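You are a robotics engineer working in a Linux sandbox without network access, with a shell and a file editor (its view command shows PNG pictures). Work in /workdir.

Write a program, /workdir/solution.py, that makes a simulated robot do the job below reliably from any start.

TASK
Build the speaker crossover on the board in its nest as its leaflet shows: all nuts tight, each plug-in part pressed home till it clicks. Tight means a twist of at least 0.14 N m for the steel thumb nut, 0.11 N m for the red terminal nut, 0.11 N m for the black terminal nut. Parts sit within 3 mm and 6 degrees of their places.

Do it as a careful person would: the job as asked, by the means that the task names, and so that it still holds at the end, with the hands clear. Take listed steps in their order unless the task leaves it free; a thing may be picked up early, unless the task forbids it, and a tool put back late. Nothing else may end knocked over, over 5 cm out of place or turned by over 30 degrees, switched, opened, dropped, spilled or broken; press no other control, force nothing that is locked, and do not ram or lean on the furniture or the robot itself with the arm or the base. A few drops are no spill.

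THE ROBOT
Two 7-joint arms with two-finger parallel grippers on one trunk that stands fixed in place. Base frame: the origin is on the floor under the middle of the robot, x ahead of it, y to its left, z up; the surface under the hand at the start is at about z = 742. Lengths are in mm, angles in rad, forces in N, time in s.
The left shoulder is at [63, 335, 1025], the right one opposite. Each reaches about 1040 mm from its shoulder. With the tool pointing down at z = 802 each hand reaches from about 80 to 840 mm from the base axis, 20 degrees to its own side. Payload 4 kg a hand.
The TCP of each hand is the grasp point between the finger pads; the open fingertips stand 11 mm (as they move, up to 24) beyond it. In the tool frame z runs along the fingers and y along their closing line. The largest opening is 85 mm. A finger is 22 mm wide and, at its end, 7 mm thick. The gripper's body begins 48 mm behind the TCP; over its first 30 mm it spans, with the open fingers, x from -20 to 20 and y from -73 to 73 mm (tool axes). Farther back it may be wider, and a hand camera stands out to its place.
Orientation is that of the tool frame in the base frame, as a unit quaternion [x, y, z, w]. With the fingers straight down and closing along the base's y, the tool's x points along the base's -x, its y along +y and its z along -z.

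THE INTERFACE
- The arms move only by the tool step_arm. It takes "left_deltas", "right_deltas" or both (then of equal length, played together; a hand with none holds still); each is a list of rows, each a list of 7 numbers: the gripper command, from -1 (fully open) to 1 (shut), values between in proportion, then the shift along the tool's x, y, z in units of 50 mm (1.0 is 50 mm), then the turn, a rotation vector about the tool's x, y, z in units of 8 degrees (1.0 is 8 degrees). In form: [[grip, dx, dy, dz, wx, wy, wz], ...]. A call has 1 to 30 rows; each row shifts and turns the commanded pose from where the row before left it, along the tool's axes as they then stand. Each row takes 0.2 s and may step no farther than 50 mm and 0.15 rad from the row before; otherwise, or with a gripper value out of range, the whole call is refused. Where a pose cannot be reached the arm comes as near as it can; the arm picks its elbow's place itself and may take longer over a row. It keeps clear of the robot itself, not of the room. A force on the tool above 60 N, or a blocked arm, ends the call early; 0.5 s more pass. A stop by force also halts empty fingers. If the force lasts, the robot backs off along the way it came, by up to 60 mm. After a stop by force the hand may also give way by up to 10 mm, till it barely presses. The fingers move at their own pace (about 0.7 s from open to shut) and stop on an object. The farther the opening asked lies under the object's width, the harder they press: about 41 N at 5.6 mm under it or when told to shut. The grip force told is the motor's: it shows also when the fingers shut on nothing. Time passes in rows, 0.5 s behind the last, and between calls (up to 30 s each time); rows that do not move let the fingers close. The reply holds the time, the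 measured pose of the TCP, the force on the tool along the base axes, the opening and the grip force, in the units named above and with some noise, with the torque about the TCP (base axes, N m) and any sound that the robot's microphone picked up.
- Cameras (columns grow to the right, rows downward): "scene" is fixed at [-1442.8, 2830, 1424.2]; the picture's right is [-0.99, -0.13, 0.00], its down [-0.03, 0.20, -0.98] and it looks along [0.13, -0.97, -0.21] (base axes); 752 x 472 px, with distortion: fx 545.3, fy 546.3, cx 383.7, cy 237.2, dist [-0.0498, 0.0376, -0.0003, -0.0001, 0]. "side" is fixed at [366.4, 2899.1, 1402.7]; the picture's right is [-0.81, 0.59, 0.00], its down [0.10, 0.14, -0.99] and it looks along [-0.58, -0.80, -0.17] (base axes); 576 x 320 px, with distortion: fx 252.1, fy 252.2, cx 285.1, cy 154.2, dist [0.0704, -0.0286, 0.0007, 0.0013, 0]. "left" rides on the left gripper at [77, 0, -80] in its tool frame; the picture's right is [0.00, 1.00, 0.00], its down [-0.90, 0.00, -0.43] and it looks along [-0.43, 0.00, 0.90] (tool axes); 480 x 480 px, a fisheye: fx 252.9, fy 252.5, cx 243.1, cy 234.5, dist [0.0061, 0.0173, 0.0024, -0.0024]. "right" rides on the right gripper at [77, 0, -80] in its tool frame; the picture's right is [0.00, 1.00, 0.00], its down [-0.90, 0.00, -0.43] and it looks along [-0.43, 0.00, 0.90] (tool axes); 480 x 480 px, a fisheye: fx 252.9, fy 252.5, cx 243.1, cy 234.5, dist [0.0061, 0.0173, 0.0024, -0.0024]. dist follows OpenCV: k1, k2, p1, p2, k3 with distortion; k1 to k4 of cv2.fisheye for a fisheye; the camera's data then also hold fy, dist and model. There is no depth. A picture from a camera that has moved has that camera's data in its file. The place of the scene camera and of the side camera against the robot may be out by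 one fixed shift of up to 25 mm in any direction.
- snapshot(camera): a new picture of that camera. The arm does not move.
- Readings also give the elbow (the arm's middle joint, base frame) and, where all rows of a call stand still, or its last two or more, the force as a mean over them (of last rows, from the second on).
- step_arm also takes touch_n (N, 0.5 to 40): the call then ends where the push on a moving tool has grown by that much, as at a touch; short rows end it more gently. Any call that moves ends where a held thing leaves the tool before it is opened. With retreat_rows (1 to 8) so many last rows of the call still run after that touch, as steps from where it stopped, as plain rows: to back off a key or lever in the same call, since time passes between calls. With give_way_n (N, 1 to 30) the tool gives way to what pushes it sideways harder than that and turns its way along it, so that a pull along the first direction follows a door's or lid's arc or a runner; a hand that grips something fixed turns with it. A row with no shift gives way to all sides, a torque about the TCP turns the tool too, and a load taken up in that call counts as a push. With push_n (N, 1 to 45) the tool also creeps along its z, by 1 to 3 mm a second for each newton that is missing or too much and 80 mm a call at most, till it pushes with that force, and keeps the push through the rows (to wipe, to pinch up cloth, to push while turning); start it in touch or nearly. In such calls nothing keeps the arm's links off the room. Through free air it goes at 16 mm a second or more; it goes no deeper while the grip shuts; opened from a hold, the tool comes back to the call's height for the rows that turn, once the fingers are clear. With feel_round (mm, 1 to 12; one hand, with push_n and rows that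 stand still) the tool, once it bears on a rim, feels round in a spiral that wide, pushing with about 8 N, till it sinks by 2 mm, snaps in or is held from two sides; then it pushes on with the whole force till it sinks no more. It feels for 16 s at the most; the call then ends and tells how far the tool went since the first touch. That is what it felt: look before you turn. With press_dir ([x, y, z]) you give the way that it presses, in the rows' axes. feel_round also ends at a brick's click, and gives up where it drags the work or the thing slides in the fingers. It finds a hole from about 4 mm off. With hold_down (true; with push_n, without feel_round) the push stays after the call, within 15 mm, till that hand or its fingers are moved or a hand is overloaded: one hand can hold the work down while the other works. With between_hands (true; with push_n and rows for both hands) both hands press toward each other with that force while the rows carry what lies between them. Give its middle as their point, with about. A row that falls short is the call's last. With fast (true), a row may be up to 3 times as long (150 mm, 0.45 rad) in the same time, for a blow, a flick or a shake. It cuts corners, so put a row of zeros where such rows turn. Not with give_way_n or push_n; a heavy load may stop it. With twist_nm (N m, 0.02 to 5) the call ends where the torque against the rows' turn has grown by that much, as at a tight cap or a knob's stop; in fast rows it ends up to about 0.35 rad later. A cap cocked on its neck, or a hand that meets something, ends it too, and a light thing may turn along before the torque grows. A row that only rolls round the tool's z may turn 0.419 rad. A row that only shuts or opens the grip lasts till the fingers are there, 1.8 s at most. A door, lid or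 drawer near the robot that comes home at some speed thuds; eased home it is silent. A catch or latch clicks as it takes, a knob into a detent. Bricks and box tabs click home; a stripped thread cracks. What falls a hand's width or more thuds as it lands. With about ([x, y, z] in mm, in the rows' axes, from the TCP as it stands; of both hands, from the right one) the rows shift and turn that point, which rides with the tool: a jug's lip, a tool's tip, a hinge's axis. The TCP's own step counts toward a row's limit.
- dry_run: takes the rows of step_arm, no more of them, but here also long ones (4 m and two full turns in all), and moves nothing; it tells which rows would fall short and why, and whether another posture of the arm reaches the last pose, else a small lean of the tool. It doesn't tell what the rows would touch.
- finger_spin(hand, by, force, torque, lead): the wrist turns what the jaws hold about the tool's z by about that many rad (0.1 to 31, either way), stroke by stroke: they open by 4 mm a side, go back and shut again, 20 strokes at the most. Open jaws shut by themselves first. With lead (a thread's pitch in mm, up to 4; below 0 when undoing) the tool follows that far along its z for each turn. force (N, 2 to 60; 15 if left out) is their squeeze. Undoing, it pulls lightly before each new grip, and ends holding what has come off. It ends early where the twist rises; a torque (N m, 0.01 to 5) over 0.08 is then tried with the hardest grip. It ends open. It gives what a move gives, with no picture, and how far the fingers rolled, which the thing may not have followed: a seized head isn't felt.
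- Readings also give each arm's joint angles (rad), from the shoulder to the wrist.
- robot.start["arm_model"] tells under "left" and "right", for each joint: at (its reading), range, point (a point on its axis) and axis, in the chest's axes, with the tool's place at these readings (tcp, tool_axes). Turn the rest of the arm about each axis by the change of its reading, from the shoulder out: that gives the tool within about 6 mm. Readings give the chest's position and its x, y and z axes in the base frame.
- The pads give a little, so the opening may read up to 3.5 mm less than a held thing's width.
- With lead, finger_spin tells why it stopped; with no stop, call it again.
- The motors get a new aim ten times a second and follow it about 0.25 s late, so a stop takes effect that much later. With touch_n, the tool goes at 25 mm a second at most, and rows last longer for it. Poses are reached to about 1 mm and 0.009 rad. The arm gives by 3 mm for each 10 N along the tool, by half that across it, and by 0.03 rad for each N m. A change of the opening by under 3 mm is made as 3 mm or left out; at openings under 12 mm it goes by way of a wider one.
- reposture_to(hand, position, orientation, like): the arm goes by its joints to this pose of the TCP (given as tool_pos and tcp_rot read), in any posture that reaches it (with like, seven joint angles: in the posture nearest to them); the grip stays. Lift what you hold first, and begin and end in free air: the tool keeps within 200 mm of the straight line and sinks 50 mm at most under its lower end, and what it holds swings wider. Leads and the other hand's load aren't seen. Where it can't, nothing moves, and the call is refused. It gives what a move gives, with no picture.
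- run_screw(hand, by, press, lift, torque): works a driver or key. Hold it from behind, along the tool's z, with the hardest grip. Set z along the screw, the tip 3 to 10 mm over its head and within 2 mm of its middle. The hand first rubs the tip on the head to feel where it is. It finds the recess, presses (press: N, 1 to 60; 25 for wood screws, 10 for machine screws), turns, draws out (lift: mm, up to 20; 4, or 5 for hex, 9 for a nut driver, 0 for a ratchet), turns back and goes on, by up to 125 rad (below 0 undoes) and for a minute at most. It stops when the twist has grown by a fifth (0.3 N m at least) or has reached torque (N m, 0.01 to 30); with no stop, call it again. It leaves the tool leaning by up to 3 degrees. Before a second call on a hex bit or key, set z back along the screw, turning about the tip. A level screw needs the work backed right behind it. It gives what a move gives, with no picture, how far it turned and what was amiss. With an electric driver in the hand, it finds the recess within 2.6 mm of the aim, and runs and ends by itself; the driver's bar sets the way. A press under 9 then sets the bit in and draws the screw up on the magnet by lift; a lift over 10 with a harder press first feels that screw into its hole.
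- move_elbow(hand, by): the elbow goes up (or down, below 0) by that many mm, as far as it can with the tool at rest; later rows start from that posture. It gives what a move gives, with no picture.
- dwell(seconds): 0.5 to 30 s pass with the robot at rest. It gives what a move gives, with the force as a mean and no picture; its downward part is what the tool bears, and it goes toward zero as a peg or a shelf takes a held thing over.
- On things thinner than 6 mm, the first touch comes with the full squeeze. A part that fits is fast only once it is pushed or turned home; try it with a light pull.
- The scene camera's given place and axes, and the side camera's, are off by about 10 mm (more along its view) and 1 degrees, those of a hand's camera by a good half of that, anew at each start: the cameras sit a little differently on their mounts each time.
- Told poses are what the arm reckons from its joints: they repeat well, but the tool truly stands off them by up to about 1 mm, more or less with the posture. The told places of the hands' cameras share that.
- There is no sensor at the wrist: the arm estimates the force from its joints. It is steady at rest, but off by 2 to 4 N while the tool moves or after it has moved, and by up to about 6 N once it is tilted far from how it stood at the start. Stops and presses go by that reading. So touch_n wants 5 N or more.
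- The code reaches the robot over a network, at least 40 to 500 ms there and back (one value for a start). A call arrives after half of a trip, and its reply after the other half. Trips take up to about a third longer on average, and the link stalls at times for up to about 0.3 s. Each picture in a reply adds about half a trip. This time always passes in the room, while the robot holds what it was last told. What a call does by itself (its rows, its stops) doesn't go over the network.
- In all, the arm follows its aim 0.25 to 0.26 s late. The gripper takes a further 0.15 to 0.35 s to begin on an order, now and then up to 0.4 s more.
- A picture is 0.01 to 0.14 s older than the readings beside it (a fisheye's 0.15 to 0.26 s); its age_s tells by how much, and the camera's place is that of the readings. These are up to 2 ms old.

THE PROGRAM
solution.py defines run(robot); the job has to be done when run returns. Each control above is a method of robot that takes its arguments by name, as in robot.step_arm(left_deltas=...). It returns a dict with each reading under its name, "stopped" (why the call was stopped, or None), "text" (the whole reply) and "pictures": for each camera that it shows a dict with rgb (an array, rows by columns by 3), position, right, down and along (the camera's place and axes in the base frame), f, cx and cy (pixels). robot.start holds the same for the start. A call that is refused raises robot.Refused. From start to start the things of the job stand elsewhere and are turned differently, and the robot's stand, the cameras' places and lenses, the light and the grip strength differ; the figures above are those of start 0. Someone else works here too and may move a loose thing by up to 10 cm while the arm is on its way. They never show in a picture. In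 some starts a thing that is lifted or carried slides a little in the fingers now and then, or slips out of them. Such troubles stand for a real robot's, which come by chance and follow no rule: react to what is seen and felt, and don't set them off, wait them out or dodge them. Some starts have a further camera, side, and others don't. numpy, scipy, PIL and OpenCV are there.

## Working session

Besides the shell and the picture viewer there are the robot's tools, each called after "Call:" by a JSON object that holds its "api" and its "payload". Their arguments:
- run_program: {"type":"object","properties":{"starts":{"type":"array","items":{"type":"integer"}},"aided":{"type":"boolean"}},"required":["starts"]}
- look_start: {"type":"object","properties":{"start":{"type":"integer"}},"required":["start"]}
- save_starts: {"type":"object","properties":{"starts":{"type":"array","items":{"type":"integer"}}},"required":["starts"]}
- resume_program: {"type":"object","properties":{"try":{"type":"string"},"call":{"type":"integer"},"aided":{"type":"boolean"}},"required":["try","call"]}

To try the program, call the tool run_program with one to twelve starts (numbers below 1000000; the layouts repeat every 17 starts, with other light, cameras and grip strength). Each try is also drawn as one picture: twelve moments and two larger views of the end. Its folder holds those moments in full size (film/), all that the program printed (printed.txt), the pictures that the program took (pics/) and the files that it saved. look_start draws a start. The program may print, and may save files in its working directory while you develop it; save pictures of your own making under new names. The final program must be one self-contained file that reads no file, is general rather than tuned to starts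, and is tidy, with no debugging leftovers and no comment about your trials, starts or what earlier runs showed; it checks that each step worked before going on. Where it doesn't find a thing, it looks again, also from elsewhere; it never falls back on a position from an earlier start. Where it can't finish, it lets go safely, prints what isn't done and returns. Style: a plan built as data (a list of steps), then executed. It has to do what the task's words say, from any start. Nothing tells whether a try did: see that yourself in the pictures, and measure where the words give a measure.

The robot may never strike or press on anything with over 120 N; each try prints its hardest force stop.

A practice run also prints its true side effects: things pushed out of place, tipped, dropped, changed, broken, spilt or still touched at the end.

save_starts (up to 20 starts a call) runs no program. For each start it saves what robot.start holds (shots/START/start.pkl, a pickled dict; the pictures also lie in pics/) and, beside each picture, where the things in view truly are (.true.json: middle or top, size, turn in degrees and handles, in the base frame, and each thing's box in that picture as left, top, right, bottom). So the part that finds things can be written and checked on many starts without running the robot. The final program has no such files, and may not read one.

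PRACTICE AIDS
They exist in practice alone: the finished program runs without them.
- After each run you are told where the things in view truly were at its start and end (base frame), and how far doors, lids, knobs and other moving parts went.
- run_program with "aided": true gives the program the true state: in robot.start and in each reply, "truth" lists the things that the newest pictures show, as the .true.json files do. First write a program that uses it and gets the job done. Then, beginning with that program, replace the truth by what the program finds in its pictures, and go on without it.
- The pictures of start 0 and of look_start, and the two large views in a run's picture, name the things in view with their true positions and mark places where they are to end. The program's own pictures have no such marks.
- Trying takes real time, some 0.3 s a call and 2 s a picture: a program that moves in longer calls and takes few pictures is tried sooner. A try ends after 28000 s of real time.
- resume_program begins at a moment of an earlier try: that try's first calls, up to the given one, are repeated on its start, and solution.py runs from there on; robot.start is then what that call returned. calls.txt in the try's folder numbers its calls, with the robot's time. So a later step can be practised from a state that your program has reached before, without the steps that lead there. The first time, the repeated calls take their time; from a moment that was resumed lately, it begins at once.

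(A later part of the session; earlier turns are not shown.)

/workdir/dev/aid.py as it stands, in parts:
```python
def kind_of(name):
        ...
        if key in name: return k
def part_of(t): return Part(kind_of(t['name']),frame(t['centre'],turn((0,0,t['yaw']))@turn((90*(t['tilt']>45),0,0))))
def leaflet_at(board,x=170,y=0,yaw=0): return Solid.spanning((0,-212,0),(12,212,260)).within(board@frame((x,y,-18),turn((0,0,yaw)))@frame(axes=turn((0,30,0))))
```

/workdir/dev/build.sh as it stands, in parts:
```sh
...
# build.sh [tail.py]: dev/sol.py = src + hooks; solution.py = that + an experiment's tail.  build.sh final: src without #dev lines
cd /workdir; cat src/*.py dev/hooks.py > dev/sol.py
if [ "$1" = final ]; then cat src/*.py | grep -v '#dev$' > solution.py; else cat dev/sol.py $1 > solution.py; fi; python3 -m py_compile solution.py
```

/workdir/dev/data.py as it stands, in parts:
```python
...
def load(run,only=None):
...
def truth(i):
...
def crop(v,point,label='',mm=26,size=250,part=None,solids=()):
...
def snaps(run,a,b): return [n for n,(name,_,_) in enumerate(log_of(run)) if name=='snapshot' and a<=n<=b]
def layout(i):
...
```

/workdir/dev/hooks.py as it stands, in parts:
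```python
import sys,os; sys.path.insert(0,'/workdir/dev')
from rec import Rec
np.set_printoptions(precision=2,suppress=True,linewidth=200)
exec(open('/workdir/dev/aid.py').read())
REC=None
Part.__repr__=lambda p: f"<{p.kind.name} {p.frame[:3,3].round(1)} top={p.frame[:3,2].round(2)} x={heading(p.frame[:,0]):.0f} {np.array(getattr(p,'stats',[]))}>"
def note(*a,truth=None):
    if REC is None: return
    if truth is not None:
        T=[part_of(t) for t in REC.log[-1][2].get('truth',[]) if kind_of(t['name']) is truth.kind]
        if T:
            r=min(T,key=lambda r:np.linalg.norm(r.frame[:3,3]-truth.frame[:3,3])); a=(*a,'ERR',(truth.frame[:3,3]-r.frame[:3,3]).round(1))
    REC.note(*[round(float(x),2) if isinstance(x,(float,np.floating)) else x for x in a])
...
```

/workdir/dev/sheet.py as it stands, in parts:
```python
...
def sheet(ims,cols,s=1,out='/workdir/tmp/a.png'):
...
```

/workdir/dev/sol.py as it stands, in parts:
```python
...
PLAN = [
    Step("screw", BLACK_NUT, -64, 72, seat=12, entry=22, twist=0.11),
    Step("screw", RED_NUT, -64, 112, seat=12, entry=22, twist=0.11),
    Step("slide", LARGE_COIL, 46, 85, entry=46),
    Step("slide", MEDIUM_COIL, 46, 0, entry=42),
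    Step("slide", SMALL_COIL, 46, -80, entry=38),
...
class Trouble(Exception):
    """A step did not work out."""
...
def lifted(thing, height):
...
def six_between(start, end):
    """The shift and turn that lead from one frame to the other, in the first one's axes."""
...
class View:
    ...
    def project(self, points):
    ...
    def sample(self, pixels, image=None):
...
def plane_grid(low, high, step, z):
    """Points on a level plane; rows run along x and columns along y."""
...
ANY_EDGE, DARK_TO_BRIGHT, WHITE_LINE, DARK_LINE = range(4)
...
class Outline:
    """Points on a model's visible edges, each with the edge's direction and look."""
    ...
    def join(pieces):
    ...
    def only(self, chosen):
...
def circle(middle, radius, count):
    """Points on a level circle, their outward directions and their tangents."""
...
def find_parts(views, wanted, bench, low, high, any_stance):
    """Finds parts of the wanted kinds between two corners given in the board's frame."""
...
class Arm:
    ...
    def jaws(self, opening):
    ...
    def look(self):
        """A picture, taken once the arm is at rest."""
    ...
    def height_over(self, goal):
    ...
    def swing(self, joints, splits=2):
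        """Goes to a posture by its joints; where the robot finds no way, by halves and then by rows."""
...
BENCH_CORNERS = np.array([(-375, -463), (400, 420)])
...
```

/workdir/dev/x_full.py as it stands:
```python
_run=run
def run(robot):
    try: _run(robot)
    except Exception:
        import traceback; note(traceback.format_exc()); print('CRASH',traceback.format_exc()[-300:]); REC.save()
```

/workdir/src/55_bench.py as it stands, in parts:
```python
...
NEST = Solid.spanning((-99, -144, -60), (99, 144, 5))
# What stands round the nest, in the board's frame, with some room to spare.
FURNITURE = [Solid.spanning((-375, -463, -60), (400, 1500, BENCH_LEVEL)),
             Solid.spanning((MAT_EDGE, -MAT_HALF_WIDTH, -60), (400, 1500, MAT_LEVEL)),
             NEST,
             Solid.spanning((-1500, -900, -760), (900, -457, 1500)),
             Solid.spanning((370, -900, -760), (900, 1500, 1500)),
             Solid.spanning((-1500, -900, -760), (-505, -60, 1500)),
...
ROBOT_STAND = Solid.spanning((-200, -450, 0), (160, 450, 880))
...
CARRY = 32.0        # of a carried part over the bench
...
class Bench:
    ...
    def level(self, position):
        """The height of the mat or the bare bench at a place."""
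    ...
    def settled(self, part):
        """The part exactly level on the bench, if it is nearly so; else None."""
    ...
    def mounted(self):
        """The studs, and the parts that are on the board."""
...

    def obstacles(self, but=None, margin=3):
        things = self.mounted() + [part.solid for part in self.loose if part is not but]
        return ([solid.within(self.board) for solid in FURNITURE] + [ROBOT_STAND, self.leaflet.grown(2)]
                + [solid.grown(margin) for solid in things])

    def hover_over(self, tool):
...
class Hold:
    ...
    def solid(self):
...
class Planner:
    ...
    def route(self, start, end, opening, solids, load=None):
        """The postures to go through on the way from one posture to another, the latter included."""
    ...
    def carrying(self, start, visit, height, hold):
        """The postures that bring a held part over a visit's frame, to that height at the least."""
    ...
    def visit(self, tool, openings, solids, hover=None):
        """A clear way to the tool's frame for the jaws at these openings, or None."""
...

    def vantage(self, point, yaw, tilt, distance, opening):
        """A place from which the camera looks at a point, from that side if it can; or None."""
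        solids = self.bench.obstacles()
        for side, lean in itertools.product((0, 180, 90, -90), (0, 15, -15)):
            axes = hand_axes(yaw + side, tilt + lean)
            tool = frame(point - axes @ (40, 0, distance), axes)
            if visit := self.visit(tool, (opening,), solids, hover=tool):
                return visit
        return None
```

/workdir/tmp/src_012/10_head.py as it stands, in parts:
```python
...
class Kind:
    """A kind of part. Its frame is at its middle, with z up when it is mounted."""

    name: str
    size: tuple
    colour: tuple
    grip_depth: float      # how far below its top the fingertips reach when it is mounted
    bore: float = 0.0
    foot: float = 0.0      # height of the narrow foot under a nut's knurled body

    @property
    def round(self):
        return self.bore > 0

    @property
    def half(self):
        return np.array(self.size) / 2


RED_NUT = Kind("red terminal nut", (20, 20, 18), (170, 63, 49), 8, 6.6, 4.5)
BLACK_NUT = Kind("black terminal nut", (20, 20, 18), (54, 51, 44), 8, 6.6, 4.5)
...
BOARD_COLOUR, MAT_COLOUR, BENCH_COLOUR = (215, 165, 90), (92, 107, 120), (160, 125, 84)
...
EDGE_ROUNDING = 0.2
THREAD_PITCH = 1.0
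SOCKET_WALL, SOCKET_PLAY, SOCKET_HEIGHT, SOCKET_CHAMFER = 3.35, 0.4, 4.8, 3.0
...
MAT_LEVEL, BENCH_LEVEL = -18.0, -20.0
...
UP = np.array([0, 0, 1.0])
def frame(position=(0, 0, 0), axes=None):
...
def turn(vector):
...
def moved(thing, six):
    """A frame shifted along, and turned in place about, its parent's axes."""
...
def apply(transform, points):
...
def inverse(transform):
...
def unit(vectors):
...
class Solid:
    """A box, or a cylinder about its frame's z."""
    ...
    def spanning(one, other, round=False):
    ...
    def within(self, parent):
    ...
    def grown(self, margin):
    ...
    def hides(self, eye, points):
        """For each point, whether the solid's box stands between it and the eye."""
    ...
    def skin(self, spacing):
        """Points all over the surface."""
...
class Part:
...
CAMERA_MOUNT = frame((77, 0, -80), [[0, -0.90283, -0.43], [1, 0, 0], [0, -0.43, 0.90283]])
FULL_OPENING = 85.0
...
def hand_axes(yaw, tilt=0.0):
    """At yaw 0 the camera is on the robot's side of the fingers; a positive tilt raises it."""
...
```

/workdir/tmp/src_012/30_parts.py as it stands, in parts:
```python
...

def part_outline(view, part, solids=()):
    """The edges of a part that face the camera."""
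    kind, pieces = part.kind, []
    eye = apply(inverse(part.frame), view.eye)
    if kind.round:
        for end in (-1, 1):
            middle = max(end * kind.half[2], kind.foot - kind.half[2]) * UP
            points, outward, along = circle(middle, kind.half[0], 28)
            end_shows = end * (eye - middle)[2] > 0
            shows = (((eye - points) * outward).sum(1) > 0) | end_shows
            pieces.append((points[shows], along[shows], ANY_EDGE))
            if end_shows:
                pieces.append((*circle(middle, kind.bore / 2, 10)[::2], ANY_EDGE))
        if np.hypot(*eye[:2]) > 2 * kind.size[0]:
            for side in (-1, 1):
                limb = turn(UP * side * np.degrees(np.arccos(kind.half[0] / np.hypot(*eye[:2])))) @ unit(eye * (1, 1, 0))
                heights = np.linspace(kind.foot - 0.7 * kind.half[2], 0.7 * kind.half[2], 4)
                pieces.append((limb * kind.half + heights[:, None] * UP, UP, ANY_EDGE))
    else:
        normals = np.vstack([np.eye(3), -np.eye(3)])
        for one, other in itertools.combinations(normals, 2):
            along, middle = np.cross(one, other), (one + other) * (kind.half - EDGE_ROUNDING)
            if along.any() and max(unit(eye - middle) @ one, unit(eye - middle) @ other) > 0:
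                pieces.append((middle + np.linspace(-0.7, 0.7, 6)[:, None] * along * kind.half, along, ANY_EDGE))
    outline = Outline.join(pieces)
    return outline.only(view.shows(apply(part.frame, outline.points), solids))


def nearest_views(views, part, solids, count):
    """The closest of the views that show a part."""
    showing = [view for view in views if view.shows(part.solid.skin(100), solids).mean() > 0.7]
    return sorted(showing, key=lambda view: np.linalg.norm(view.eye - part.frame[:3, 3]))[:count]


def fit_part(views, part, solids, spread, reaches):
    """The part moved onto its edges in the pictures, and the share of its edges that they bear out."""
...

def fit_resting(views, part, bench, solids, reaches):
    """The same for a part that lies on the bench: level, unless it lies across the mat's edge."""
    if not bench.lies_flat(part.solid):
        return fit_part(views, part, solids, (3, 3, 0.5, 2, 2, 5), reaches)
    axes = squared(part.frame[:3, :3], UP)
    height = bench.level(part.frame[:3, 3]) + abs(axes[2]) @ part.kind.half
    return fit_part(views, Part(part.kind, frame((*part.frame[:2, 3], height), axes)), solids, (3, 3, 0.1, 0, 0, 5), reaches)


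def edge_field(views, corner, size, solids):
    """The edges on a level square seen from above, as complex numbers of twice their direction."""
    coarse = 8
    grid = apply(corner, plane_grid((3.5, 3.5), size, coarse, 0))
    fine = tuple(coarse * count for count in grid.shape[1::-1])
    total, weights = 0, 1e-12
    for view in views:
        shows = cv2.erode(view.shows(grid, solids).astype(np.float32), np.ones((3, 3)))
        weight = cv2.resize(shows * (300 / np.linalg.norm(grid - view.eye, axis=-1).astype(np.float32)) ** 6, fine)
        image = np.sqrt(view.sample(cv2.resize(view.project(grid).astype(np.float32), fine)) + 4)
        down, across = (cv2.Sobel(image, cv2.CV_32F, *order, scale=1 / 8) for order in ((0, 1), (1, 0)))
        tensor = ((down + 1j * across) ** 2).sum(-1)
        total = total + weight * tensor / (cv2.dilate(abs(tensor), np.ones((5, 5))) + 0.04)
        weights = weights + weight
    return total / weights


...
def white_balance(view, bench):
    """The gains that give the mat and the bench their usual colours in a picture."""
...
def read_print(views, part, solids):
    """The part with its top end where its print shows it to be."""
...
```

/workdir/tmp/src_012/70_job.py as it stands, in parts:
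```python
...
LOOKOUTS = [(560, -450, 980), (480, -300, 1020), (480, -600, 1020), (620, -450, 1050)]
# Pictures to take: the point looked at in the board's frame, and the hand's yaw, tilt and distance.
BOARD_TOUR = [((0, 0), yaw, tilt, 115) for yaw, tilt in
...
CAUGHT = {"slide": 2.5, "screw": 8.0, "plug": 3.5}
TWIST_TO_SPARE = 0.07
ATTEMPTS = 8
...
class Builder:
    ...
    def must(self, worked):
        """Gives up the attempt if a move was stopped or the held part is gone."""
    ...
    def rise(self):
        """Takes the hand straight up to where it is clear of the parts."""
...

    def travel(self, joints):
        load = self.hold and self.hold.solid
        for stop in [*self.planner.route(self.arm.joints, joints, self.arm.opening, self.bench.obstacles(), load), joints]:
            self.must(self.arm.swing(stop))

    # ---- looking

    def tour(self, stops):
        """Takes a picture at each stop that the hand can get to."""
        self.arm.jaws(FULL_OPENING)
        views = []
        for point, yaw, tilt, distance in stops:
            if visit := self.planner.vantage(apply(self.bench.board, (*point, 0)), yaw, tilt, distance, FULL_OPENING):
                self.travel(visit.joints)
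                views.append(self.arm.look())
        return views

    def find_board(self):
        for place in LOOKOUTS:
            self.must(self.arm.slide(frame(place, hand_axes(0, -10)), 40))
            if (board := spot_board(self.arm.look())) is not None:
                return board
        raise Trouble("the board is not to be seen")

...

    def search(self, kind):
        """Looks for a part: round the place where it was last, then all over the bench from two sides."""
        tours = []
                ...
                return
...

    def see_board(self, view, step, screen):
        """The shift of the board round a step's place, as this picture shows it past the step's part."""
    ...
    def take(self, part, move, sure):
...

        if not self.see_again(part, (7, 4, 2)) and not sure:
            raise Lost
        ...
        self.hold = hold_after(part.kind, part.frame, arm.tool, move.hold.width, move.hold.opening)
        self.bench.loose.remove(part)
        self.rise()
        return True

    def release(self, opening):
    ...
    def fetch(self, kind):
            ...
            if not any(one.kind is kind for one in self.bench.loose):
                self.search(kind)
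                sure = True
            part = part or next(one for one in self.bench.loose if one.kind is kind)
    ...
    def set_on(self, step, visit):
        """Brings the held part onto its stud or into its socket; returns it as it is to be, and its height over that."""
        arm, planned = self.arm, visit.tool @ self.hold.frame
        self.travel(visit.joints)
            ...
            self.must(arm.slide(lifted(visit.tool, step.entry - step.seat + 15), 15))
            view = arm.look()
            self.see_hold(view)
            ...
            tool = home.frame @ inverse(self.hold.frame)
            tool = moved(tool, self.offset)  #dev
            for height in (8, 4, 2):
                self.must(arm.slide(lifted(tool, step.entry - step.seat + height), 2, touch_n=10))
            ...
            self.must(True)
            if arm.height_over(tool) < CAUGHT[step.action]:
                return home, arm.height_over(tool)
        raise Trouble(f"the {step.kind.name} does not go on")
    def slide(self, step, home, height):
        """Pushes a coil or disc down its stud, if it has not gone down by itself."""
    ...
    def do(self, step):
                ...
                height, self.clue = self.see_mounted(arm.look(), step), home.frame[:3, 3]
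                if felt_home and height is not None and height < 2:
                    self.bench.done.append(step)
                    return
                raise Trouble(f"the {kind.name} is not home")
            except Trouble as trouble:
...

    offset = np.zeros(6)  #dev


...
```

View /workdir/tmp/a.png

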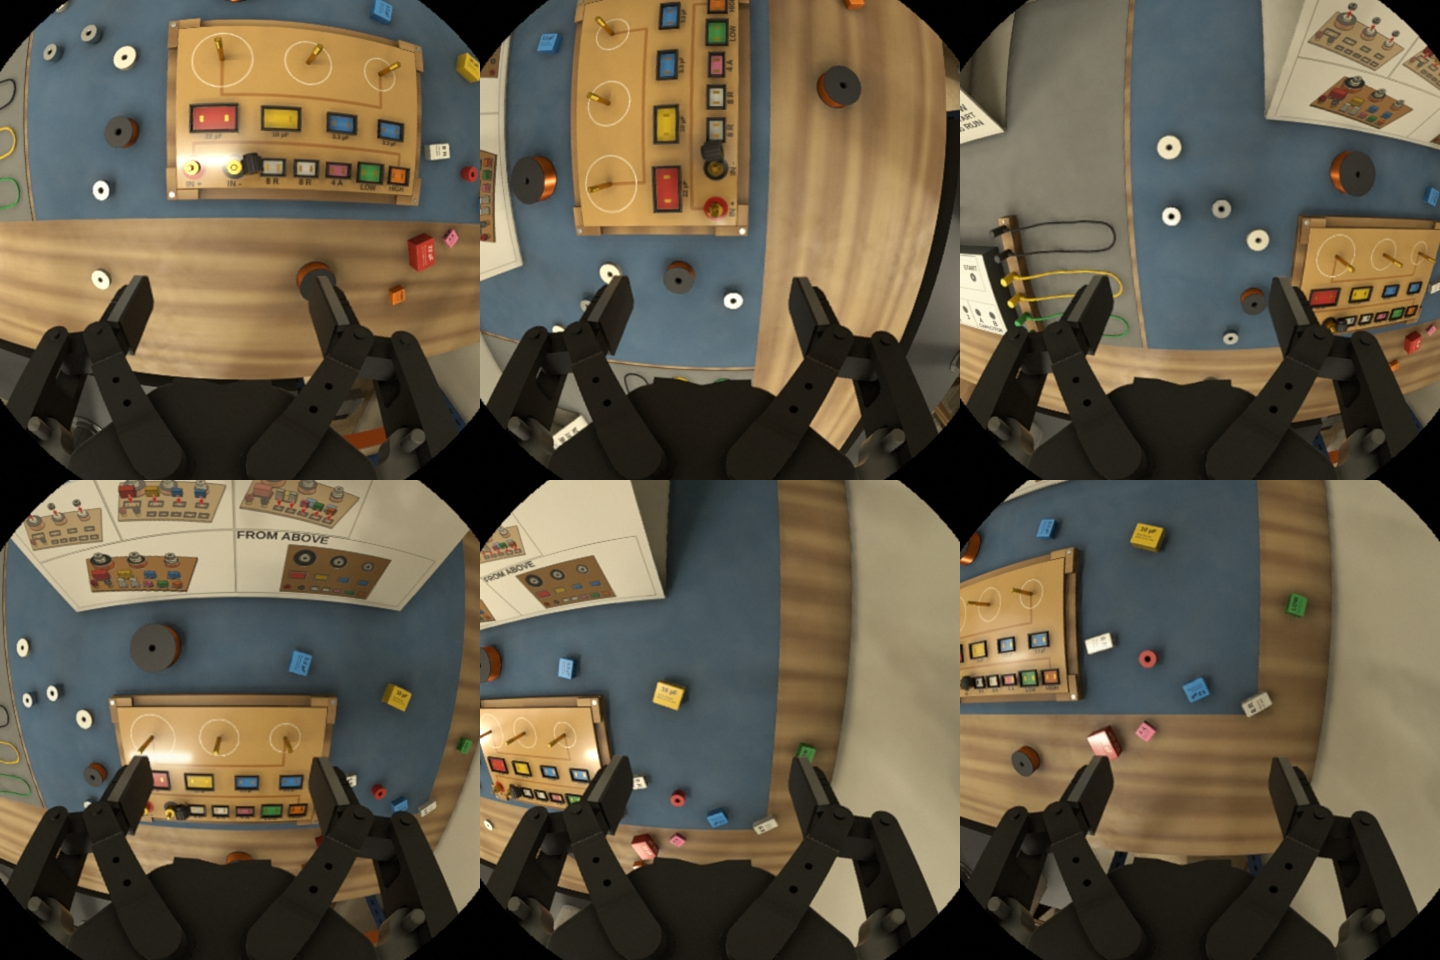

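```bash
cd /workdir; python3 - <<'E'
import re
def sub(path,a,b,n=1):
    s=open(path).read(); assert s.count(a)>=1,(path,a); assert n==0 or s.count(a)==n,(path,a,s.count(a)); open(path,'w').write(s.replace(a,b))
P='src/30_parts.py'
s=open(P).read()
a=s.index('def part_outline('); b=s.index('def nearest_views(')
s=s[:a]+'''def box_edges(kind, eye):
    """The edges of a plug-in part that face an eye given in the part's frame."""
    for one, other in itertools.combinations(np.vstack([np.eye(3), -np.eye(3)]), 2):
        along, middle = 1 - abs(one) - abs(other), (one + other) * (kind.half - EDGE_ROUNDING)
        if one @ other == 0 and max((eye - middle) @ one, (eye - middle) @ other) > 0:
            yield middle + np.linspace(-0.7, 0.7, 6)[:, None] * along * kind.half, along, ANY_EDGE


def round_edges(kind, eye):
    """The same for a nut, coil or disc."""
    radius, _, top = kind.half
    body = Solid.spanning((-radius, -radius, kind.foot - top), kind.half)
    rims = [(top, radius, 28), (kind.foot - top, radius, 28)] + [(-top, FOOT_RADIUS, 18)] * (kind.foot > 0)
    for height, rim, count in rims:
        points, outward, along = circle(height * UP, rim, count)
        shows = (((eye - points) * outward).sum(1) > 0) | (height * (eye[2] - height) > 0)
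        shows &= (rim == radius) | ~body.hides(eye, points)
        yield points[shows], along[shows], ANY_EDGE
    if abs(eye[2]) > top:
        yield *circle(np.sign(eye[2]) * top * UP, kind.bore / 2, 10)[::2], ANY_EDGE
    if np.hypot(*eye[:2]) > 4 * radius:
        for side in (-1, 1):
            limb = turn(UP * side * np.degrees(np.arccos(radius / np.hypot(*eye[:2])))) @ unit(eye * (1, 1, 0))
            yield limb * radius + np.linspace(kind.foot - 0.7 * top, 0.7 * top, 4)[:, None] * UP, UP, ANY_EDGE


def part_edges(view, part):
    edges = round_edges if part.kind.round else box_edges
    return Outline.join(list(edges(part.kind, apply(inverse(part.frame), view.eye))))


def part_outline(view, part, solids=()):
    """The edges of a part that a picture shows."""
    outline = part_edges(view, part)
    return outline.only(view.shows(apply(part.frame, outline.points), solids))


'''+s[b:]
a=s.index('def fit_resting('); b=s.index('def edge_field(')
s=s[:a]+'''def fit_resting(views, part, bench, solids, reaches):
    """The same for a part at rest: it is kept level if it lies flat on the bench."""
    if level := bench.settled(part):
        return fit_part(views, level, solids, (3, 3, 0.1, 0, 0, 5), reaches)
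    return fit_part(views, part, solids, (3, 3, 0.5, 2, 2, 5), reaches)


'''+s[b:]
s=s.replace('"""The edges on a level square seen from above, as complex numbers of twice their direction."""','"""The edges on a rectangle, a point for each mm, as complex numbers of twice their direction."""')
open(P,'w').write(s)
open('src/35_stray.py','w').write('''

# ------------------------------------------------------------------ seeing a part that has fallen


def colour_likelihood(colours, usual):
    """The log likelihood of colours on a surface, in any shade or glare."""
    usual = np.array(usual, float)
    spread = 0.25 ** 2 * np.outer(usual, usual) + 18 ** 2 + 5 ** 2 * np.eye(3)
    gaps = colours - 0.85 * usual - 8
    return -((gaps @ np.linalg.inv(spread) * gaps).sum(-1) + np.log(np.linalg.det(spread))) / 2


def colour_map(view, kind, bench):
    """For each pixel, from -1 to 1, how much more it looks like a kind of part than like the background."""
    colours = view.rgb * white_balance(view, bench)
    own, other = (np.max([colour_likelihood(colours, usual) for usual in group], 0)
                  for group in ([kind.colour, kind.side_colour or kind.colour], [BOARD_COLOUR, MAT_COLOUR, BENCH_COLOUR]))
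    return np.tanh((own - np.maximum(other, -14)) / 2).astype(np.float32)


def colour_spots(views, kind, bench, low, high):
    """The places between two corners of the board's frame where all pictures show a kind's colour; the best first."""
    step, known = 4.0, bench.obstacles(margin=2)[:3] + bench.things() + [bench.leaflet.grown(8)]
    grid = apply(bench.board, np.stack([plane_grid(low, high, step, z) for z in np.arange(BENCH_LEVEL + 3, 66, step)]))
    votes, count = np.zeros((2, *grid.shape[:3]))
    for view in views:
        likeness = colour_map(view, kind, bench)
        for layer, points in enumerate(grid):
            shows = view.shows(points) & (np.linalg.norm(points - view.eye, axis=-1) < 400)
            votes[layer] += shows * view.sample(view.project(points), likeness)[..., 0]
            count[layer] += shows
    filled = np.clip(2 * votes / (count + 0.5) - 0.6, 0, 1) * (count > 1)
    cells = filled > 0
    filled[cells] *= np.min([solid.gaps(grid[cells]) for solid in known], 0) > 1
    bulk = ndimage.gaussian_filter(filled, np.cbrt(np.prod(kind.size)) / step / 4, mode="constant")
    peaks = (bulk == ndimage.maximum_filter(bulk, 7)) & (bulk > 0.15)
    colour_spots.bulk = -np.sort(-bulk[peaks])  #dev
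    return list(grid[peaks][np.argsort(-bulk[peaks])])


def edge_matcher(view, middle, shifts, radius):
    """A function that tells how well a part at `middle` fits the picture's edges after each of the shifts."""
    distance = np.linalg.norm(middle - view.eye)
    axes = Rotation.align_vectors([middle - view.eye], [UP])[0].as_matrix()
    cells = np.rint(shifts @ axes[:, :2]).astype(int)
    reach, radius = abs(cells).max(), int(1.3 * radius)
    half = reach + radius + 8
    field = edge_field([view], frame(middle, axes) @ frame((-half, -half, 0)), (2 * half, 2 * half), ())
    maps = [cv2.dilate(np.maximum(0, -(field * np.exp(-2j * angle)).real), np.ones((3, 3)))
            for angle in np.arange(8) * np.pi / 8]
    windows = np.lib.stride_tricks.sliding_window_view(np.float32(maps) ** 2, (2 * reach + 1,) * 2, (1, 2))

    def fits(part):
        outline = part_edges(view, part)
        points, along = (vectors @ part.frame[:3, :3].T @ axes for vectors in (outline.points, outline.along))
        rows, columns = np.rint(points[:, :2] / (1 + points[:, 2:] / distance)).astype(int).T + half - reach
        directions = np.rint(np.arctan2(along[:, 1], along[:, 0]) * 8 / np.pi).astype(int) % 8
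        return windows[directions, rows, columns].mean(0)[tuple(cells.T + reach)]

    return fits


def fit_anywhere(views, kind, middle, bench):
    """The part that lies near a place, however it is turned, and how well the pictures bear it out."""
    shifts = np.array(list(itertools.product(np.arange(-12, 12.1, 1.5), repeat=3)))
    matchers = [edge_matcher(view, middle, shifts, np.linalg.norm(kind.half)) for view in views]
    guesses = []
    for angles in itertools.product(range(0, 360, 15), range(0, 181 if kind.foot else 91, 15),
                                    [0] if kind.round else range(0, 180, 15)):
        if angles[1] % 180 or not angles[0]:
            part = Part(kind, frame(middle, Rotation.from_euler("ZXZ", angles, degrees=True).as_matrix()))
            scores = sum(fits(part) for fits in matchers)
            guesses.append((scores.max(), Part(kind, moved(part.frame, np.r_[shifts[scores.argmax()], 0, 0, 0]))))
    solids, likeness = [NEST.within(bench.board).grown(-5), *bench.things()], [colour_map(view, kind, bench) for view in views]
    results = []
    for score, part in sorted(guesses, key=lambda guess: -guess[0])[:20]:
        for reaches in ((5, 3), (3, 2)):
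            part, support = fit_part(views, part, solids, (3, 3, 3, 8, 8, 8), reaches)
        inside = part.solid.grown(-2).skin(4)
        colour = np.mean([view.sample(view.project(inside), image) for view, image in zip(views, likeness)])
        results.append((part, support + 0.15 * colour))
        part.stats = (score / len(views), support, colour)  #dev
    fit_anywhere.results = results  #dev
    part, merit = max(results, key=lambda result: result[1])
    return read_print(views, part, solids), merit
''')
P='src/10_head.py'
sub(P,'''    foot: float = 0.0      # height of the narrow foot under a nut's knurled body
''','''    foot: float = 0.0      # height of the narrow foot under a nut's knurled body
    side_colour: tuple = None
''')
for k in ('17','14','11'):
    sub(P,f'(70, 64, 58), {k}, 8.0)',f'(70, 64, 58), {k}, 8.0, side_colour=COPPER)')
sub(P,'RED_NUT = Kind(','COPPER = (165, 85, 35)\nRED_NUT = Kind(')
sub(P,'THREAD_PITCH = 1.0','THREAD_PITCH, FOOT_RADIUS = 1.0, 6.5')
P='src/55_bench.py'
sub(P,'''    def obstacles(self, but=None, margin=3):
        things = self.mounted() + [part.solid for part in self.loose if part is not but]
        return ([solid.within(self.board) for solid in FURNITURE] + [ROBOT_STAND, self.leaflet.grown(2)]
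                + [solid.grown(margin) for solid in things])
''','''    def things(self, but=None):
        return self.mounted() + [part.solid for part in self.loose if part is not but]

    def obstacles(self, but=None, margin=3):
        return ([solid.within(self.board) for solid in FURNITURE] + [ROBOT_STAND, self.leaflet.grown(2)]
                + [solid.grown(margin) for solid in self.things(but)])
''')
s=open(P).read(); a=s.index('    def vantage(')
s=s[:a]+'''    def vantage(self, point, yaw, tilt, spot):
        """A place for the open hand with a point at that spot of the tool's frame, or as nearly so as can be; or None."""
        solids = self.bench.obstacles()
        for side, back, lean in itertools.product((0, 180, 90, -90), (0, 60), (0, 15, -15)):
            axes = hand_axes(yaw + side, tilt + lean)
            tool = frame(point - axes @ (spot + back * unit(spot - CAMERA_MOUNT[:3, 3])), axes)
            if visit := self.visit(tool, (FULL_OPENING,), solids, hover=tool):
                return visit
        return None
'''
open(P,'w').write(s)
E
dev/build.sh dev/x_full.py; cat > tmp/v2.py <<'E'
import sys;sys.path.insert(0,'/workdir/dev')
from data import *
run='012_start526'; S=snaps(run,69,165); V,b=load(run,only=S); print(S)
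_,bench=layout(526%17); bench.board=b; bench.loose=[p for p in bench.loose if p.kind is not BLACK_NUT]
ims=[]
for vs,lo,hi in (([113,118],(-230,-130),(110,230)),([n for n in S if 121<=n<=150],*BENCH_CORNERS),([69,72],(-375,-440),(-100,-100))):
    vs=[V[n] for n in vs]
    t=time.time(); sp=colour_spots(vs,BLACK_NUT,bench,lo,hi); print(np.array(sp)[:4],colour_spots.bulk[:4],time.time()-t)
    vs=sorted([v for v in vs if v.shows(sp[0][None])[0]],key=lambda v:np.linalg.norm(v.eye-sp[0]))[:4]
    t=time.time(); p,m=fit_anywhere(vs,BLACK_NUT,sp[0],bench); print(p,m,time.time()-t)
    for r in sorted(fit_anywhere.results,key=lambda r:-r[1])[:20:3]: print('   ',r[0],round(r[1],2))
    ims+=[crop(v,p.frame[:3,3],part=p,mm=22) for v in vs[:2]]
ims+=[crop(V[n],p.frame[:3,3],part=p,mm=22) for n in (76,80)]
sheet(ims,4)
E
python3 tmp/v2.py
```

```text
[69, 72, 76, 80, 87, 98, 113, 118, 121, 125, 128, 131, 134, 137, 140, 143, 146, 149, 153, 156, 159, 162, 165]
[[ 547.85 -249.45  771.69]
 [ 507.82 -377.44  775.69]] [0.89 0.69] 0.5071139335632324
<black terminal nut [ 551.8 -233.3  754. ] top=[ 0.25 -0.68  0.69] x=17 []> 0.6801846345265706 1.2603914737701416
    <black terminal nut [ 551.8 -233.3  754. ] top=[ 0.25 -0.68  0.69] x=17 [0.29 0.53 0.98]> 0.68
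    <black terminal nut [ 554.  -242.7  763.9] top=[-0.14 -0.56  0.82] x=-21 [0.29 0.41 0.98]> 0.55
    <black terminal nut [ 554.6 -241.6  760. ] top=[-0.22 -0.02  0.98] x=-108 [0.29 0.38 0.94]> 0.52
    <black terminal nut [ 548.2 -256.6  757.2] top=[0.53 0.8  0.28] x=147 [ 0.32  0.49 -0.03]> 0.49
    <black terminal nut [ 553.3 -240.9  764.8] top=[ 0.24  0.07 -0.97] x=71 [0.29 0.31 0.85]> 0.44
    <black terminal nut [ 552.2 -253.6  776.7] top=[ 0.41 -0.9  -0.14] x=24 [0.3  0.29 0.87]> 0.42
    <black terminal nut [ 548.  -260.1  780.1] top=[-0.5   0.7   0.51] x=-153 [0.3  0.27 0.67]> 0.37
[[ 210.86 -218.38  803.69]
 [ 718.83 -358.48  783.69]
 [ 206.82 -378.38  799.69]
 [ 374.81 -458.41  767.69]] [1.   0.99 0.93 0.85] 12.112627029418945
<black terminal nut [ 203.1 -205.   783.3] top=[-0.82 -0.    0.57] x=-91 []> 0.6087221967619518 1.78193998336792
    <black terminal nut [ 203.1 -205.   783.3] top=[-0.82 -0.    0.57] x=-91 [0.29 0.47 0.96]> 0.61
    <black terminal nut [ 212.3 -208.6  792.5] top=[ 0.64  0.01 -0.77] x=74 [0.21 0.36 0.95]> 0.5
    <black terminal nut [ 207.5 -210.8  788.7] top=[ 0.62  0.01 -0.78] x=90 [0.31 0.3  0.96]> 0.45
    <black terminal nut [ 210.1 -209.   793. ] top=[ 0.4   0.12 -0.91] x=107 [0.28 0.25 0.96]> 0.39
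    <black terminal nut [ 214.  -208.3  792.6] top=[-0.25 -0.18  0.95] x=-87 [0.2  0.21 0.89]> 0.34
    <black terminal nut [ 214.6 -209.5  794. ] top=[-0.1  -0.11  0.99] x=-106 [0.19 0.19 0.9 ]> 0.33
    <black terminal nut [ 212.  -205.2  795.4] top=[ 0.34  0.14 -0.93] x=92 [0.2  0.17 0.96]> 0.31
[[ 258.76 -707.39  751.69]
 [ 202.78 -615.38  771.69]
 [ 446.74 -787.43  759.69]] [0.75 0.45 0.18] 0.39852476119995117
<black terminal nut [ 256.9 -707.7  745.3] top=[-0.99 -0.17 -0.  ] x=-80 []> 0.944068569061044 1.194425344467163
    <black terminal nut [ 256.9 -707.7  745.3] top=[-0.99 -0.17 -0.  ] x=-80 [0.53 0.82 0.8 ]> 0.94
    <black terminal nut [ 257.3 -707.7  747.1] top=[ 0.12 -0.02  0.99] x=89 [0.57 0.81 0.9 ]> 0.94
    <black terminal nut [ 255.4 -707.7  741.3] top=[-0.35 -0.09  0.93] x=-87 [0.55 0.79 0.8 ]> 0.91
    <black terminal nut [ 256.  -707.8  742.6] top=[-0.35 -0.07  0.93] x=-102 [0.54 0.79 0.79]> 0.9
    <black terminal nut [ 259.  -707.6  751.2] top=[ 0.17 -0.01  0.99] x=140 [0.52 0.76 0.88]> 0.89
    <black terminal nut [ 252.6 -708.2  742.2] top=[0.88 0.11 0.47] x=96 [0.52 0.75 0.82]> 0.87
    <black terminal nut [ 254.7 -708.4  747.3] top=[0.42 0.06 0.9 ] x=101 [0.54 0.67 0.9 ]> 0.81
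```

View /workdir/tmp/a.png

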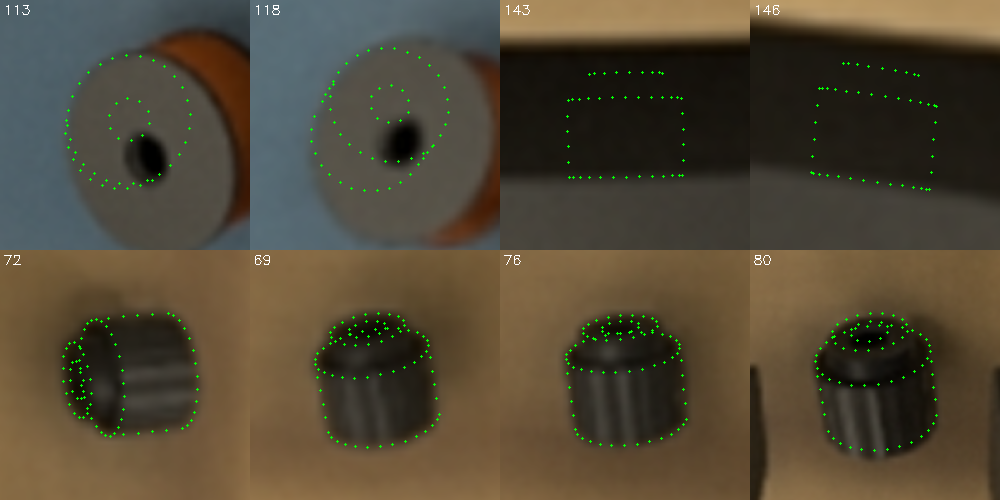

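```bash
cd /workdir; python3 - <<'E'
def sub(path,a,b,n=1):
    s=open(path).read(); assert s.count(a)>=1,(path,a); assert n==0 or s.count(a)==n,(path,a,s.count(a)); open(path,'w').write(s.replace(a,b))
def between(path,a,b,new):
    s=open(path).read(); i=s.index(a); j=s.index(b,i) if b else len(s); open(path,'w').write(s[:i]+new+s[j:])
P='src/35_stray.py'
between(P,'def colour_spots(','def edge_matcher(','''def likeness(view, image, solid):
    """The mean of a colour map over a solid."""
    return view.sample(view.project(solid.grown(-2).skin(5)), image).mean()


def colour_spots(views, kind, bench, low, high):
    """The places between two corners of the board's frame where the pictures show a kind's colour; the best first."""
    step, solids = 4.0, bench.screens()
    grid = np.stack([plane_grid(low, high, step, z) for z in np.arange(BENCH_LEVEL + 3, 60, step)])
    free = (grid[..., 2] < BENCH_LEVEL + max(kind.size)) | (NEST.gaps(grid * (1, 1, 0)) < 10)
    grid = apply(bench.board, grid)
    for solid in solids:
        free[free] = solid.gaps(grid[free]) > 1
    votes, count = np.zeros((2, *free.shape))
    for view in views:
        image = colour_map(view, kind, bench)
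        lookalikes = [solid for solid in bench.things() if likeness(view, image, solid) > -0.4]
        for layer, cells in enumerate(free & (np.linalg.norm(grid - view.eye, axis=-1) < 380)):
            points = grid[layer][cells]
            behind = view.eye + (points - view.eye) * (view.eye[2] - bench.level(view.eye)) / (view.eye[2] - points[:, 2:])
            telling = (view.shows(points, solids) & view.shows(behind, [bench.leaflet, *lookalikes])
                       & (BENCH_TOP.within(bench.board).gaps(behind) < 3))
            votes[layer][cells] += telling * view.sample(view.project(grid[layer]), image)[cells][:, 0]
            count[layer][cells] += telling
    filled = np.clip(2 * votes / (count + 0.5) - 0.6, 0, 1) * (count > 1)
    bulk = ndimage.gaussian_filter(filled, np.cbrt(np.prod(kind.size)) / step / 4, mode="constant")
    peaks = (bulk == ndimage.maximum_filter(bulk, 7)) & (bulk > 0.15)
    colour_spots.bulk = -np.sort(-bulk[peaks])  #dev
    return list(grid[peaks][np.argsort(-bulk[peaks])])


''')
between(P,'    solids, likeness = [NEST',None,'''    solids, images = bench.screens(), [colour_map(view, kind, bench) for view in views]
    results = []
    for score, part in sorted(guesses, key=lambda guess: -guess[0])[:20]:
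        for reaches in ((5, 3), (3, 2)):
            part, support = fit_part(views, part, solids, (3, 3, 3, 8, 8, 8), reaches)
        colour = np.mean([likeness(view, image, part.solid) for view, image in zip(views, images)])
        sunk = max(0, -min(solid.gaps(part.solid.grown(-2).skin(5)).min() for solid in solids))
        results.append((part, support + 0.2 * colour - 0.05 * sunk))
        part.stats = (score / len(views), support, colour, sunk)  #dev
    fit_anywhere.results = results  #dev
    part, merit = max(results, key=lambda result: result[1])
    fit_anywhere.stats = np.array(part.stats)  #dev
    return read_print(views, part, solids), merit
''')
P='src/55_bench.py'
sub(P,'''FURNITURE = [Solid.spanning((-375, -463, -60), (400, 1500, BENCH_LEVEL)),
''','''FURNITURE = [BENCH_TOP,
''')
sub(P,'''# What stands round''','''BENCH_TOP = Solid.spanning((-375, -463, -60), (400, 1500, BENCH_LEVEL))
# What stands round''')
sub(P,'''    def obstacles(self''','''    def screens(self):
        """What may hide a part that is not accounted for."""
        return [BENCH_TOP.within(self.board), NEST.grown(-4).within(self.board), self.leaflet, *self.things()]

    def obstacles(self''')

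P='src/70_job.py'
between(P,'# Pictures to take','BENCH_CORNERS','''# Pictures to take: the point looked at in the board's frame, the hand's yaw and tilt, and the point in the tool's frame.
BOARD_TOUR = [((0, 0, 0), yaw, tilt, (40, 0, 115)) for yaw, tilt in
              ((0, -25), (90, 20), (90, -20), (270, 20), (270, -20), (180, 20), (180, -5))]
BENCH_TOUR = [((x, y, 0), 180, 8, (40, 0, 185))
              for x, ys in ((160, (270, -20, -290)), (-30, (-290, -20, 270)), (-200, (270, -20, -290))) for y in ys]
''')
between(P,'    def travel(','    def find_board','''    def travel(self, joints):
        for stop in self.planner.route(self.arm.joints, joints, self.arm.opening, self.bench.obstacles()):
            self.must(self.arm.swing(stop))

    def carry(self, visit, height):
        """Brings the held part to that height over a visit's frame, on a way from which it can't fall far."""
        for stop in self.planner.carrying(self.arm.joints, visit, height, self.hold):
            self.sabotage()  #dev
            self.must(self.arm.swing(stop))

    # ---- looking

    def tour(self, stops):
        """Takes a picture at each stop that the hand can get to."""
        self.arm.jaws(FULL_OPENING)
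        views = []
        for point, yaw, tilt, spot in stops:
            if visit := self.planner.vantage(apply(self.bench.board, point), yaw, tilt, spot):
                self.travel(visit.joints)
                views.append(self.arm.look())
        return views

''')
between(P,'    def search(','    def see_board','''    def inspect(self, kind, place):
        """Looks at a place from all sides; the part of that kind that lies there, or None."""
        point = apply(inverse(self.bench.board), place)
        views = self.tour([(point, yaw, -15, (-5, 0, 45)) for yaw in (45, 135, 225, 315)] + [(point, 180, 12, (40, 0, 60))])
        if len(views) < 3:
            return None
        part, merit = fit_anywhere(views, kind, place, self.bench)
        note('inspected', kind.name, place, part, merit, fit_anywhere.stats, truth=part, bench=self.bench)  #dev
        return part if merit > 0.7 else None

    def search(self, kind):
        """Looks for a part: round the place where it was last, then all over the bench from two sides."""
        bench, tours = self.bench, []
        if self.clue is not None:
            middle = apply(inverse(bench.board), self.clue)[:2]
            point = (*np.clip(middle, (-220, -340), (170, 300)), 0)
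            tours.append(([(point, yaw, 0, (40, 0, 130)) for yaw in (270, 180, 90, 0)],
                          np.clip([middle - 160, middle + 160], *BENCH_CORNERS)))
        tours += [([(point, yaw + side, tilt, spot) for point, yaw, tilt, spot in BENCH_TOUR], BENCH_CORNERS)
                  for side in (0, 90)]
        for stops, corners in tours:
            views = self.tour(stops)
            outlined = [part.frame[:3, 3] for part in find_parts(views, [kind], bench, *corners, any_stance=True)]
            for place in outlined + colour_spots(views, kind, bench, *corners)[:3]:
                note('search', kind.name, len(outlined), place, colour_spots.bulk[:4], np.array(corners).ravel(), bench=bench)  #dev
                if part := self.inspect(kind, place):
                    return part
        raise Trouble(f"the {kind.name} is not to be found")

    def see_again(self, part):
        """Updates a loose part's frame from a new picture; False if the picture doesn't show it there."""
        view = self.arm.look()
        others = [*self.bench.things(part), NEST.grown(-4).within(self.bench.board)]
        seen, support = fit_resting([view], part, self.bench, others, (7, 4, 2))
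        note('see', seen, round(support, 2), six_between(part.frame, seen.frame), truth=seen)  #dev
        if support > 0.65:
            part.frame = seen.frame
        return support > 0.65

''')
sub(P,'self.see_again(part, (7, 4, 2))','self.see_again(part)',0)
sub(P,'''        self.bench.loose.remove(part)
        self.rise()
        return True
''','''        self.bench.loose.remove(part)
        self.must(arm.slide(lifted(arm.tool, CARRY), 16))
        return True
''')
sub(P,'''        self.travel(visit.joints)
        self.must(self.arm.slide(lifted(tool, 22), 20))
''','''        self.carry(visit, CARRY)
        self.must(self.arm.slide(lifted(tool, 18), 15))
''')
sub(P,'''                self.search(kind)
''','''                self.bench.loose.append(self.search(kind))
''')
between(P,'        arm, planned = self.arm, visit.tool @ self.hold.frame','            view = arm.look()','''        arm, planned, above = self.arm, visit.tool @ self.hold.frame, step.entry - step.seat + 15
        self.carry(visit, above)
        arm.clicked = False
        for _ in range(2):
            self.must(arm.slide(lifted(visit.tool, above), 15))
''')
sub(P,'''            if arm.height_over(tool) < CAUGHT[step.action]:
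''','''            if arm.height_over(tool) < CAUGHT[step.action] and np.hypot(*six_between(tool, arm.tool)[:2]) < 4:
''')
sub(P,'''                if felt_home and height is not None and height < 2:
                    self.bench.done.append(step)
                    return
''','''                if felt_home and height is not None and height < HOME[step.action]:
                    self.bench.done.append(step)
                    return
                if step.action == "plug" and not felt_home:
                    height = None
''')
sub(P,'TWIST_TO_SPARE =','''# A part that was felt to go home must also be seen less than this above its seat.
HOME = {"slide": 2.0, "screw": 2.0, "plug": 3.5}
TWIST_TO_SPARE =''')
sub(P,'''    offset = np.zeros(6)  #dev
''','''    def sabotage(self): pass  #dev
''')
sub(P,'''            tool = moved(tool, self.offset)  #dev
''','')
P='dev/hooks.py'
sub(P,'def note(*a,truth=None):\n    if REC is None: return\n','''def note(*a,truth=None,bench=None):
    if REC is None: return
    if bench is not None:
        with open('bench.pkl','ab') as f: pickle.dump((len(REC.log)-1,a[0],a[1],a[2:3] if a[0]=='inspected' else a[2:],bench.board,bench.leaflet.frame,[(p.kind.name,p.frame) for p in bench.loose],[PLAN.index(s) for s in bench.done]),f)
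''')
sub(P,'import sys,os;','import sys,os,pickle;')
sub(P,"a=(*a,'ERR',(truth.frame[:3,3]-r.frame[:3,3]).round(1))","a=(*a,'ERR',(truth.frame[:3,3]-r.frame[:3,3]).round(1),*(['tilt',r.tilt] if a[0]=='inspected' else []))")
sub('dev/aid.py',"def part_of(t): return Part(kind_of(t['name']),frame(t['centre'],turn((0,0,t['yaw']))@turn((90*(t['tilt']>45),0,0))))","def part_of(t):\n    p=Part(kind_of(t['name']),frame(t['centre'],turn((0,0,t['yaw']))@turn((90*(t['tilt']>45),0,0)))); p.tilt=t['tilt']; return p")
E
sed -i 's/^colour_spots.bulk.*//' src/35_stray.py; echo 'colour_spots.bulk=np.zeros(0)' >> dev/hooks.py
dev/build.sh dev/x_full.py; python3 tmp/v2.py
```

```text
[69, 72, 76, 80, 87, 98, 113, 118, 121, 125, 128, 131, 134, 137, 140, 143, 146, 149, 153, 156, 159, 162, 165]
[[ 507.82 -381.44  771.69]
 [ 507.82 -409.44  767.69]] [0.7  0.17] 1.3798935413360596
<black terminal nut [ 509.5 -379.4  774.1] top=[-0.04  0.03  1.  ] x=-93 []> 0.7535567848068295 1.3016526699066162
    <black terminal nut [ 509.5 -379.4  774.1] top=[-0.04  0.03  1.  ] x=-93 [0.34 0.61 0.74 0.  ]> 0.75
    <black terminal nut [ 509.4 -379.3  774.5] top=[-0.04  0.03  1.  ] x=6 [0.36 0.59 0.74 0.  ]> 0.74
    <black terminal nut [ 509.6 -379.8  773.4] top=[-0.05  0.06  1.  ] x=-104 [0.35 0.57 0.73 0.  ]> 0.72
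    <black terminal nut [ 508.1 -380.1  767.1] top=[0.13 0.12 0.98] x=121 [0.35 0.54 0.7  2.84]> 0.54
    <black terminal nut [ 507.3 -380.5  766. ] top=[0.21 0.14 0.97] x=179 [0.35 0.55 0.69 4.42]> 0.47
    <black terminal nut [ 508.6 -393.3  760.9] top=[-0.85 -0.03  0.53] x=-89 [ 0.35  0.5  -0.2  11.32]> -0.11
    <black terminal nut [ 519.9 -396.   756.9] top=[ 0.97 -0.   -0.23] x=91 [ 0.39  0.66 -0.76 14.14]> -0.2
[[ 506.82 -378.44  771.69]
 [ 646.89  -58.47  747.69]
 [ 614.9   -26.46  743.69]] [0.69 0.35 0.2 ] 7.379571199417114
<black terminal nut [ 509.  -379.   771.3] top=[-0.97 -0.2   0.15] x=-80 []> 0.831442171406798 2.116837739944458
    <black terminal nut [ 509.  -379.   771.3] top=[-0.97 -0.2   0.15] x=-80 [0.34 0.72 0.53 0.  ]> 0.83
    <black terminal nut [ 509.  -379.   771.4] top=[-0.97 -0.18  0.15] x=-81 [0.35 0.7  0.54 0.  ]> 0.81
    <black terminal nut [ 508.7 -378.4  765.8] top=[ 0.03 -0.16  0.99] x=2 [0.34 0.64 0.52 4.09]> 0.54
    <black terminal nut [ 507.3 -364.   756.8] top=[-0.59  0.33  0.74] x=-127 [ 0.33  0.78 -0.41 15.32]> -0.07
    <black terminal nut [ 506.5 -366.1  753.7] top=[-0.41  0.42  0.81] x=-143 [ 0.35  0.88 -0.29 18.33]> -0.1
    <black terminal nut [ 506.3 -364.6  758.4] top=[-0.17  0.62  0.76] x=-165 [ 0.38  0.6  -0.36 13.76]> -0.16
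    <black terminal nut [ 505.5 -364.7  758.2] top=[0.21 0.58 0.79] x=174 [ 0.38  0.58 -0.39 13.9 ]> -0.19
[[ 258.76 -707.39  751.69]
 [ 450.74 -783.43  755.69]] [0.74 0.16] 0.6095149517059326
<black terminal nut [ 256.8 -707.7  745.2] top=[-0.99 -0.16  0.01] x=-81 []> 0.8652048494865991 1.2436718940734863
    <black terminal nut [ 256.8 -707.7  745.2] top=[-0.99 -0.16  0.01] x=-81 [0.53 0.89 0.77 3.53]> 0.87
    <black terminal nut [ 256.7 -707.5  748.1] top=[ 0.28 -0.02  0.96] x=1 [0.52 0.66 0.91 1.55]> 0.77
    <black terminal nut [ 255.6 -708.5  748.6] top=[0.41 0.07 0.91] x=115 [0.51 0.64 0.9  1.69]> 0.73
    <black terminal nut [ 254.3 -708.5  746.7] top=[0.42 0.07 0.91] x=126 [0.52 0.71 0.88 3.68]> 0.7
    <black terminal nut [ 254.9 -708.   745.7] top=[0.31 0.02 0.95] x=93 [0.57 0.67 0.93 4.15]> 0.65
    <black terminal nut [ 256.  -707.7  741.9] top=[-0.35 -0.06  0.93] x=-63 [0.54 0.69 0.75 8.11]> 0.44
    <black terminal nut [ 255.3 -707.7  740.7] top=[-0.38 -0.09  0.92] x=-75 [0.52 0.71 0.76 9.53]> 0.38
```

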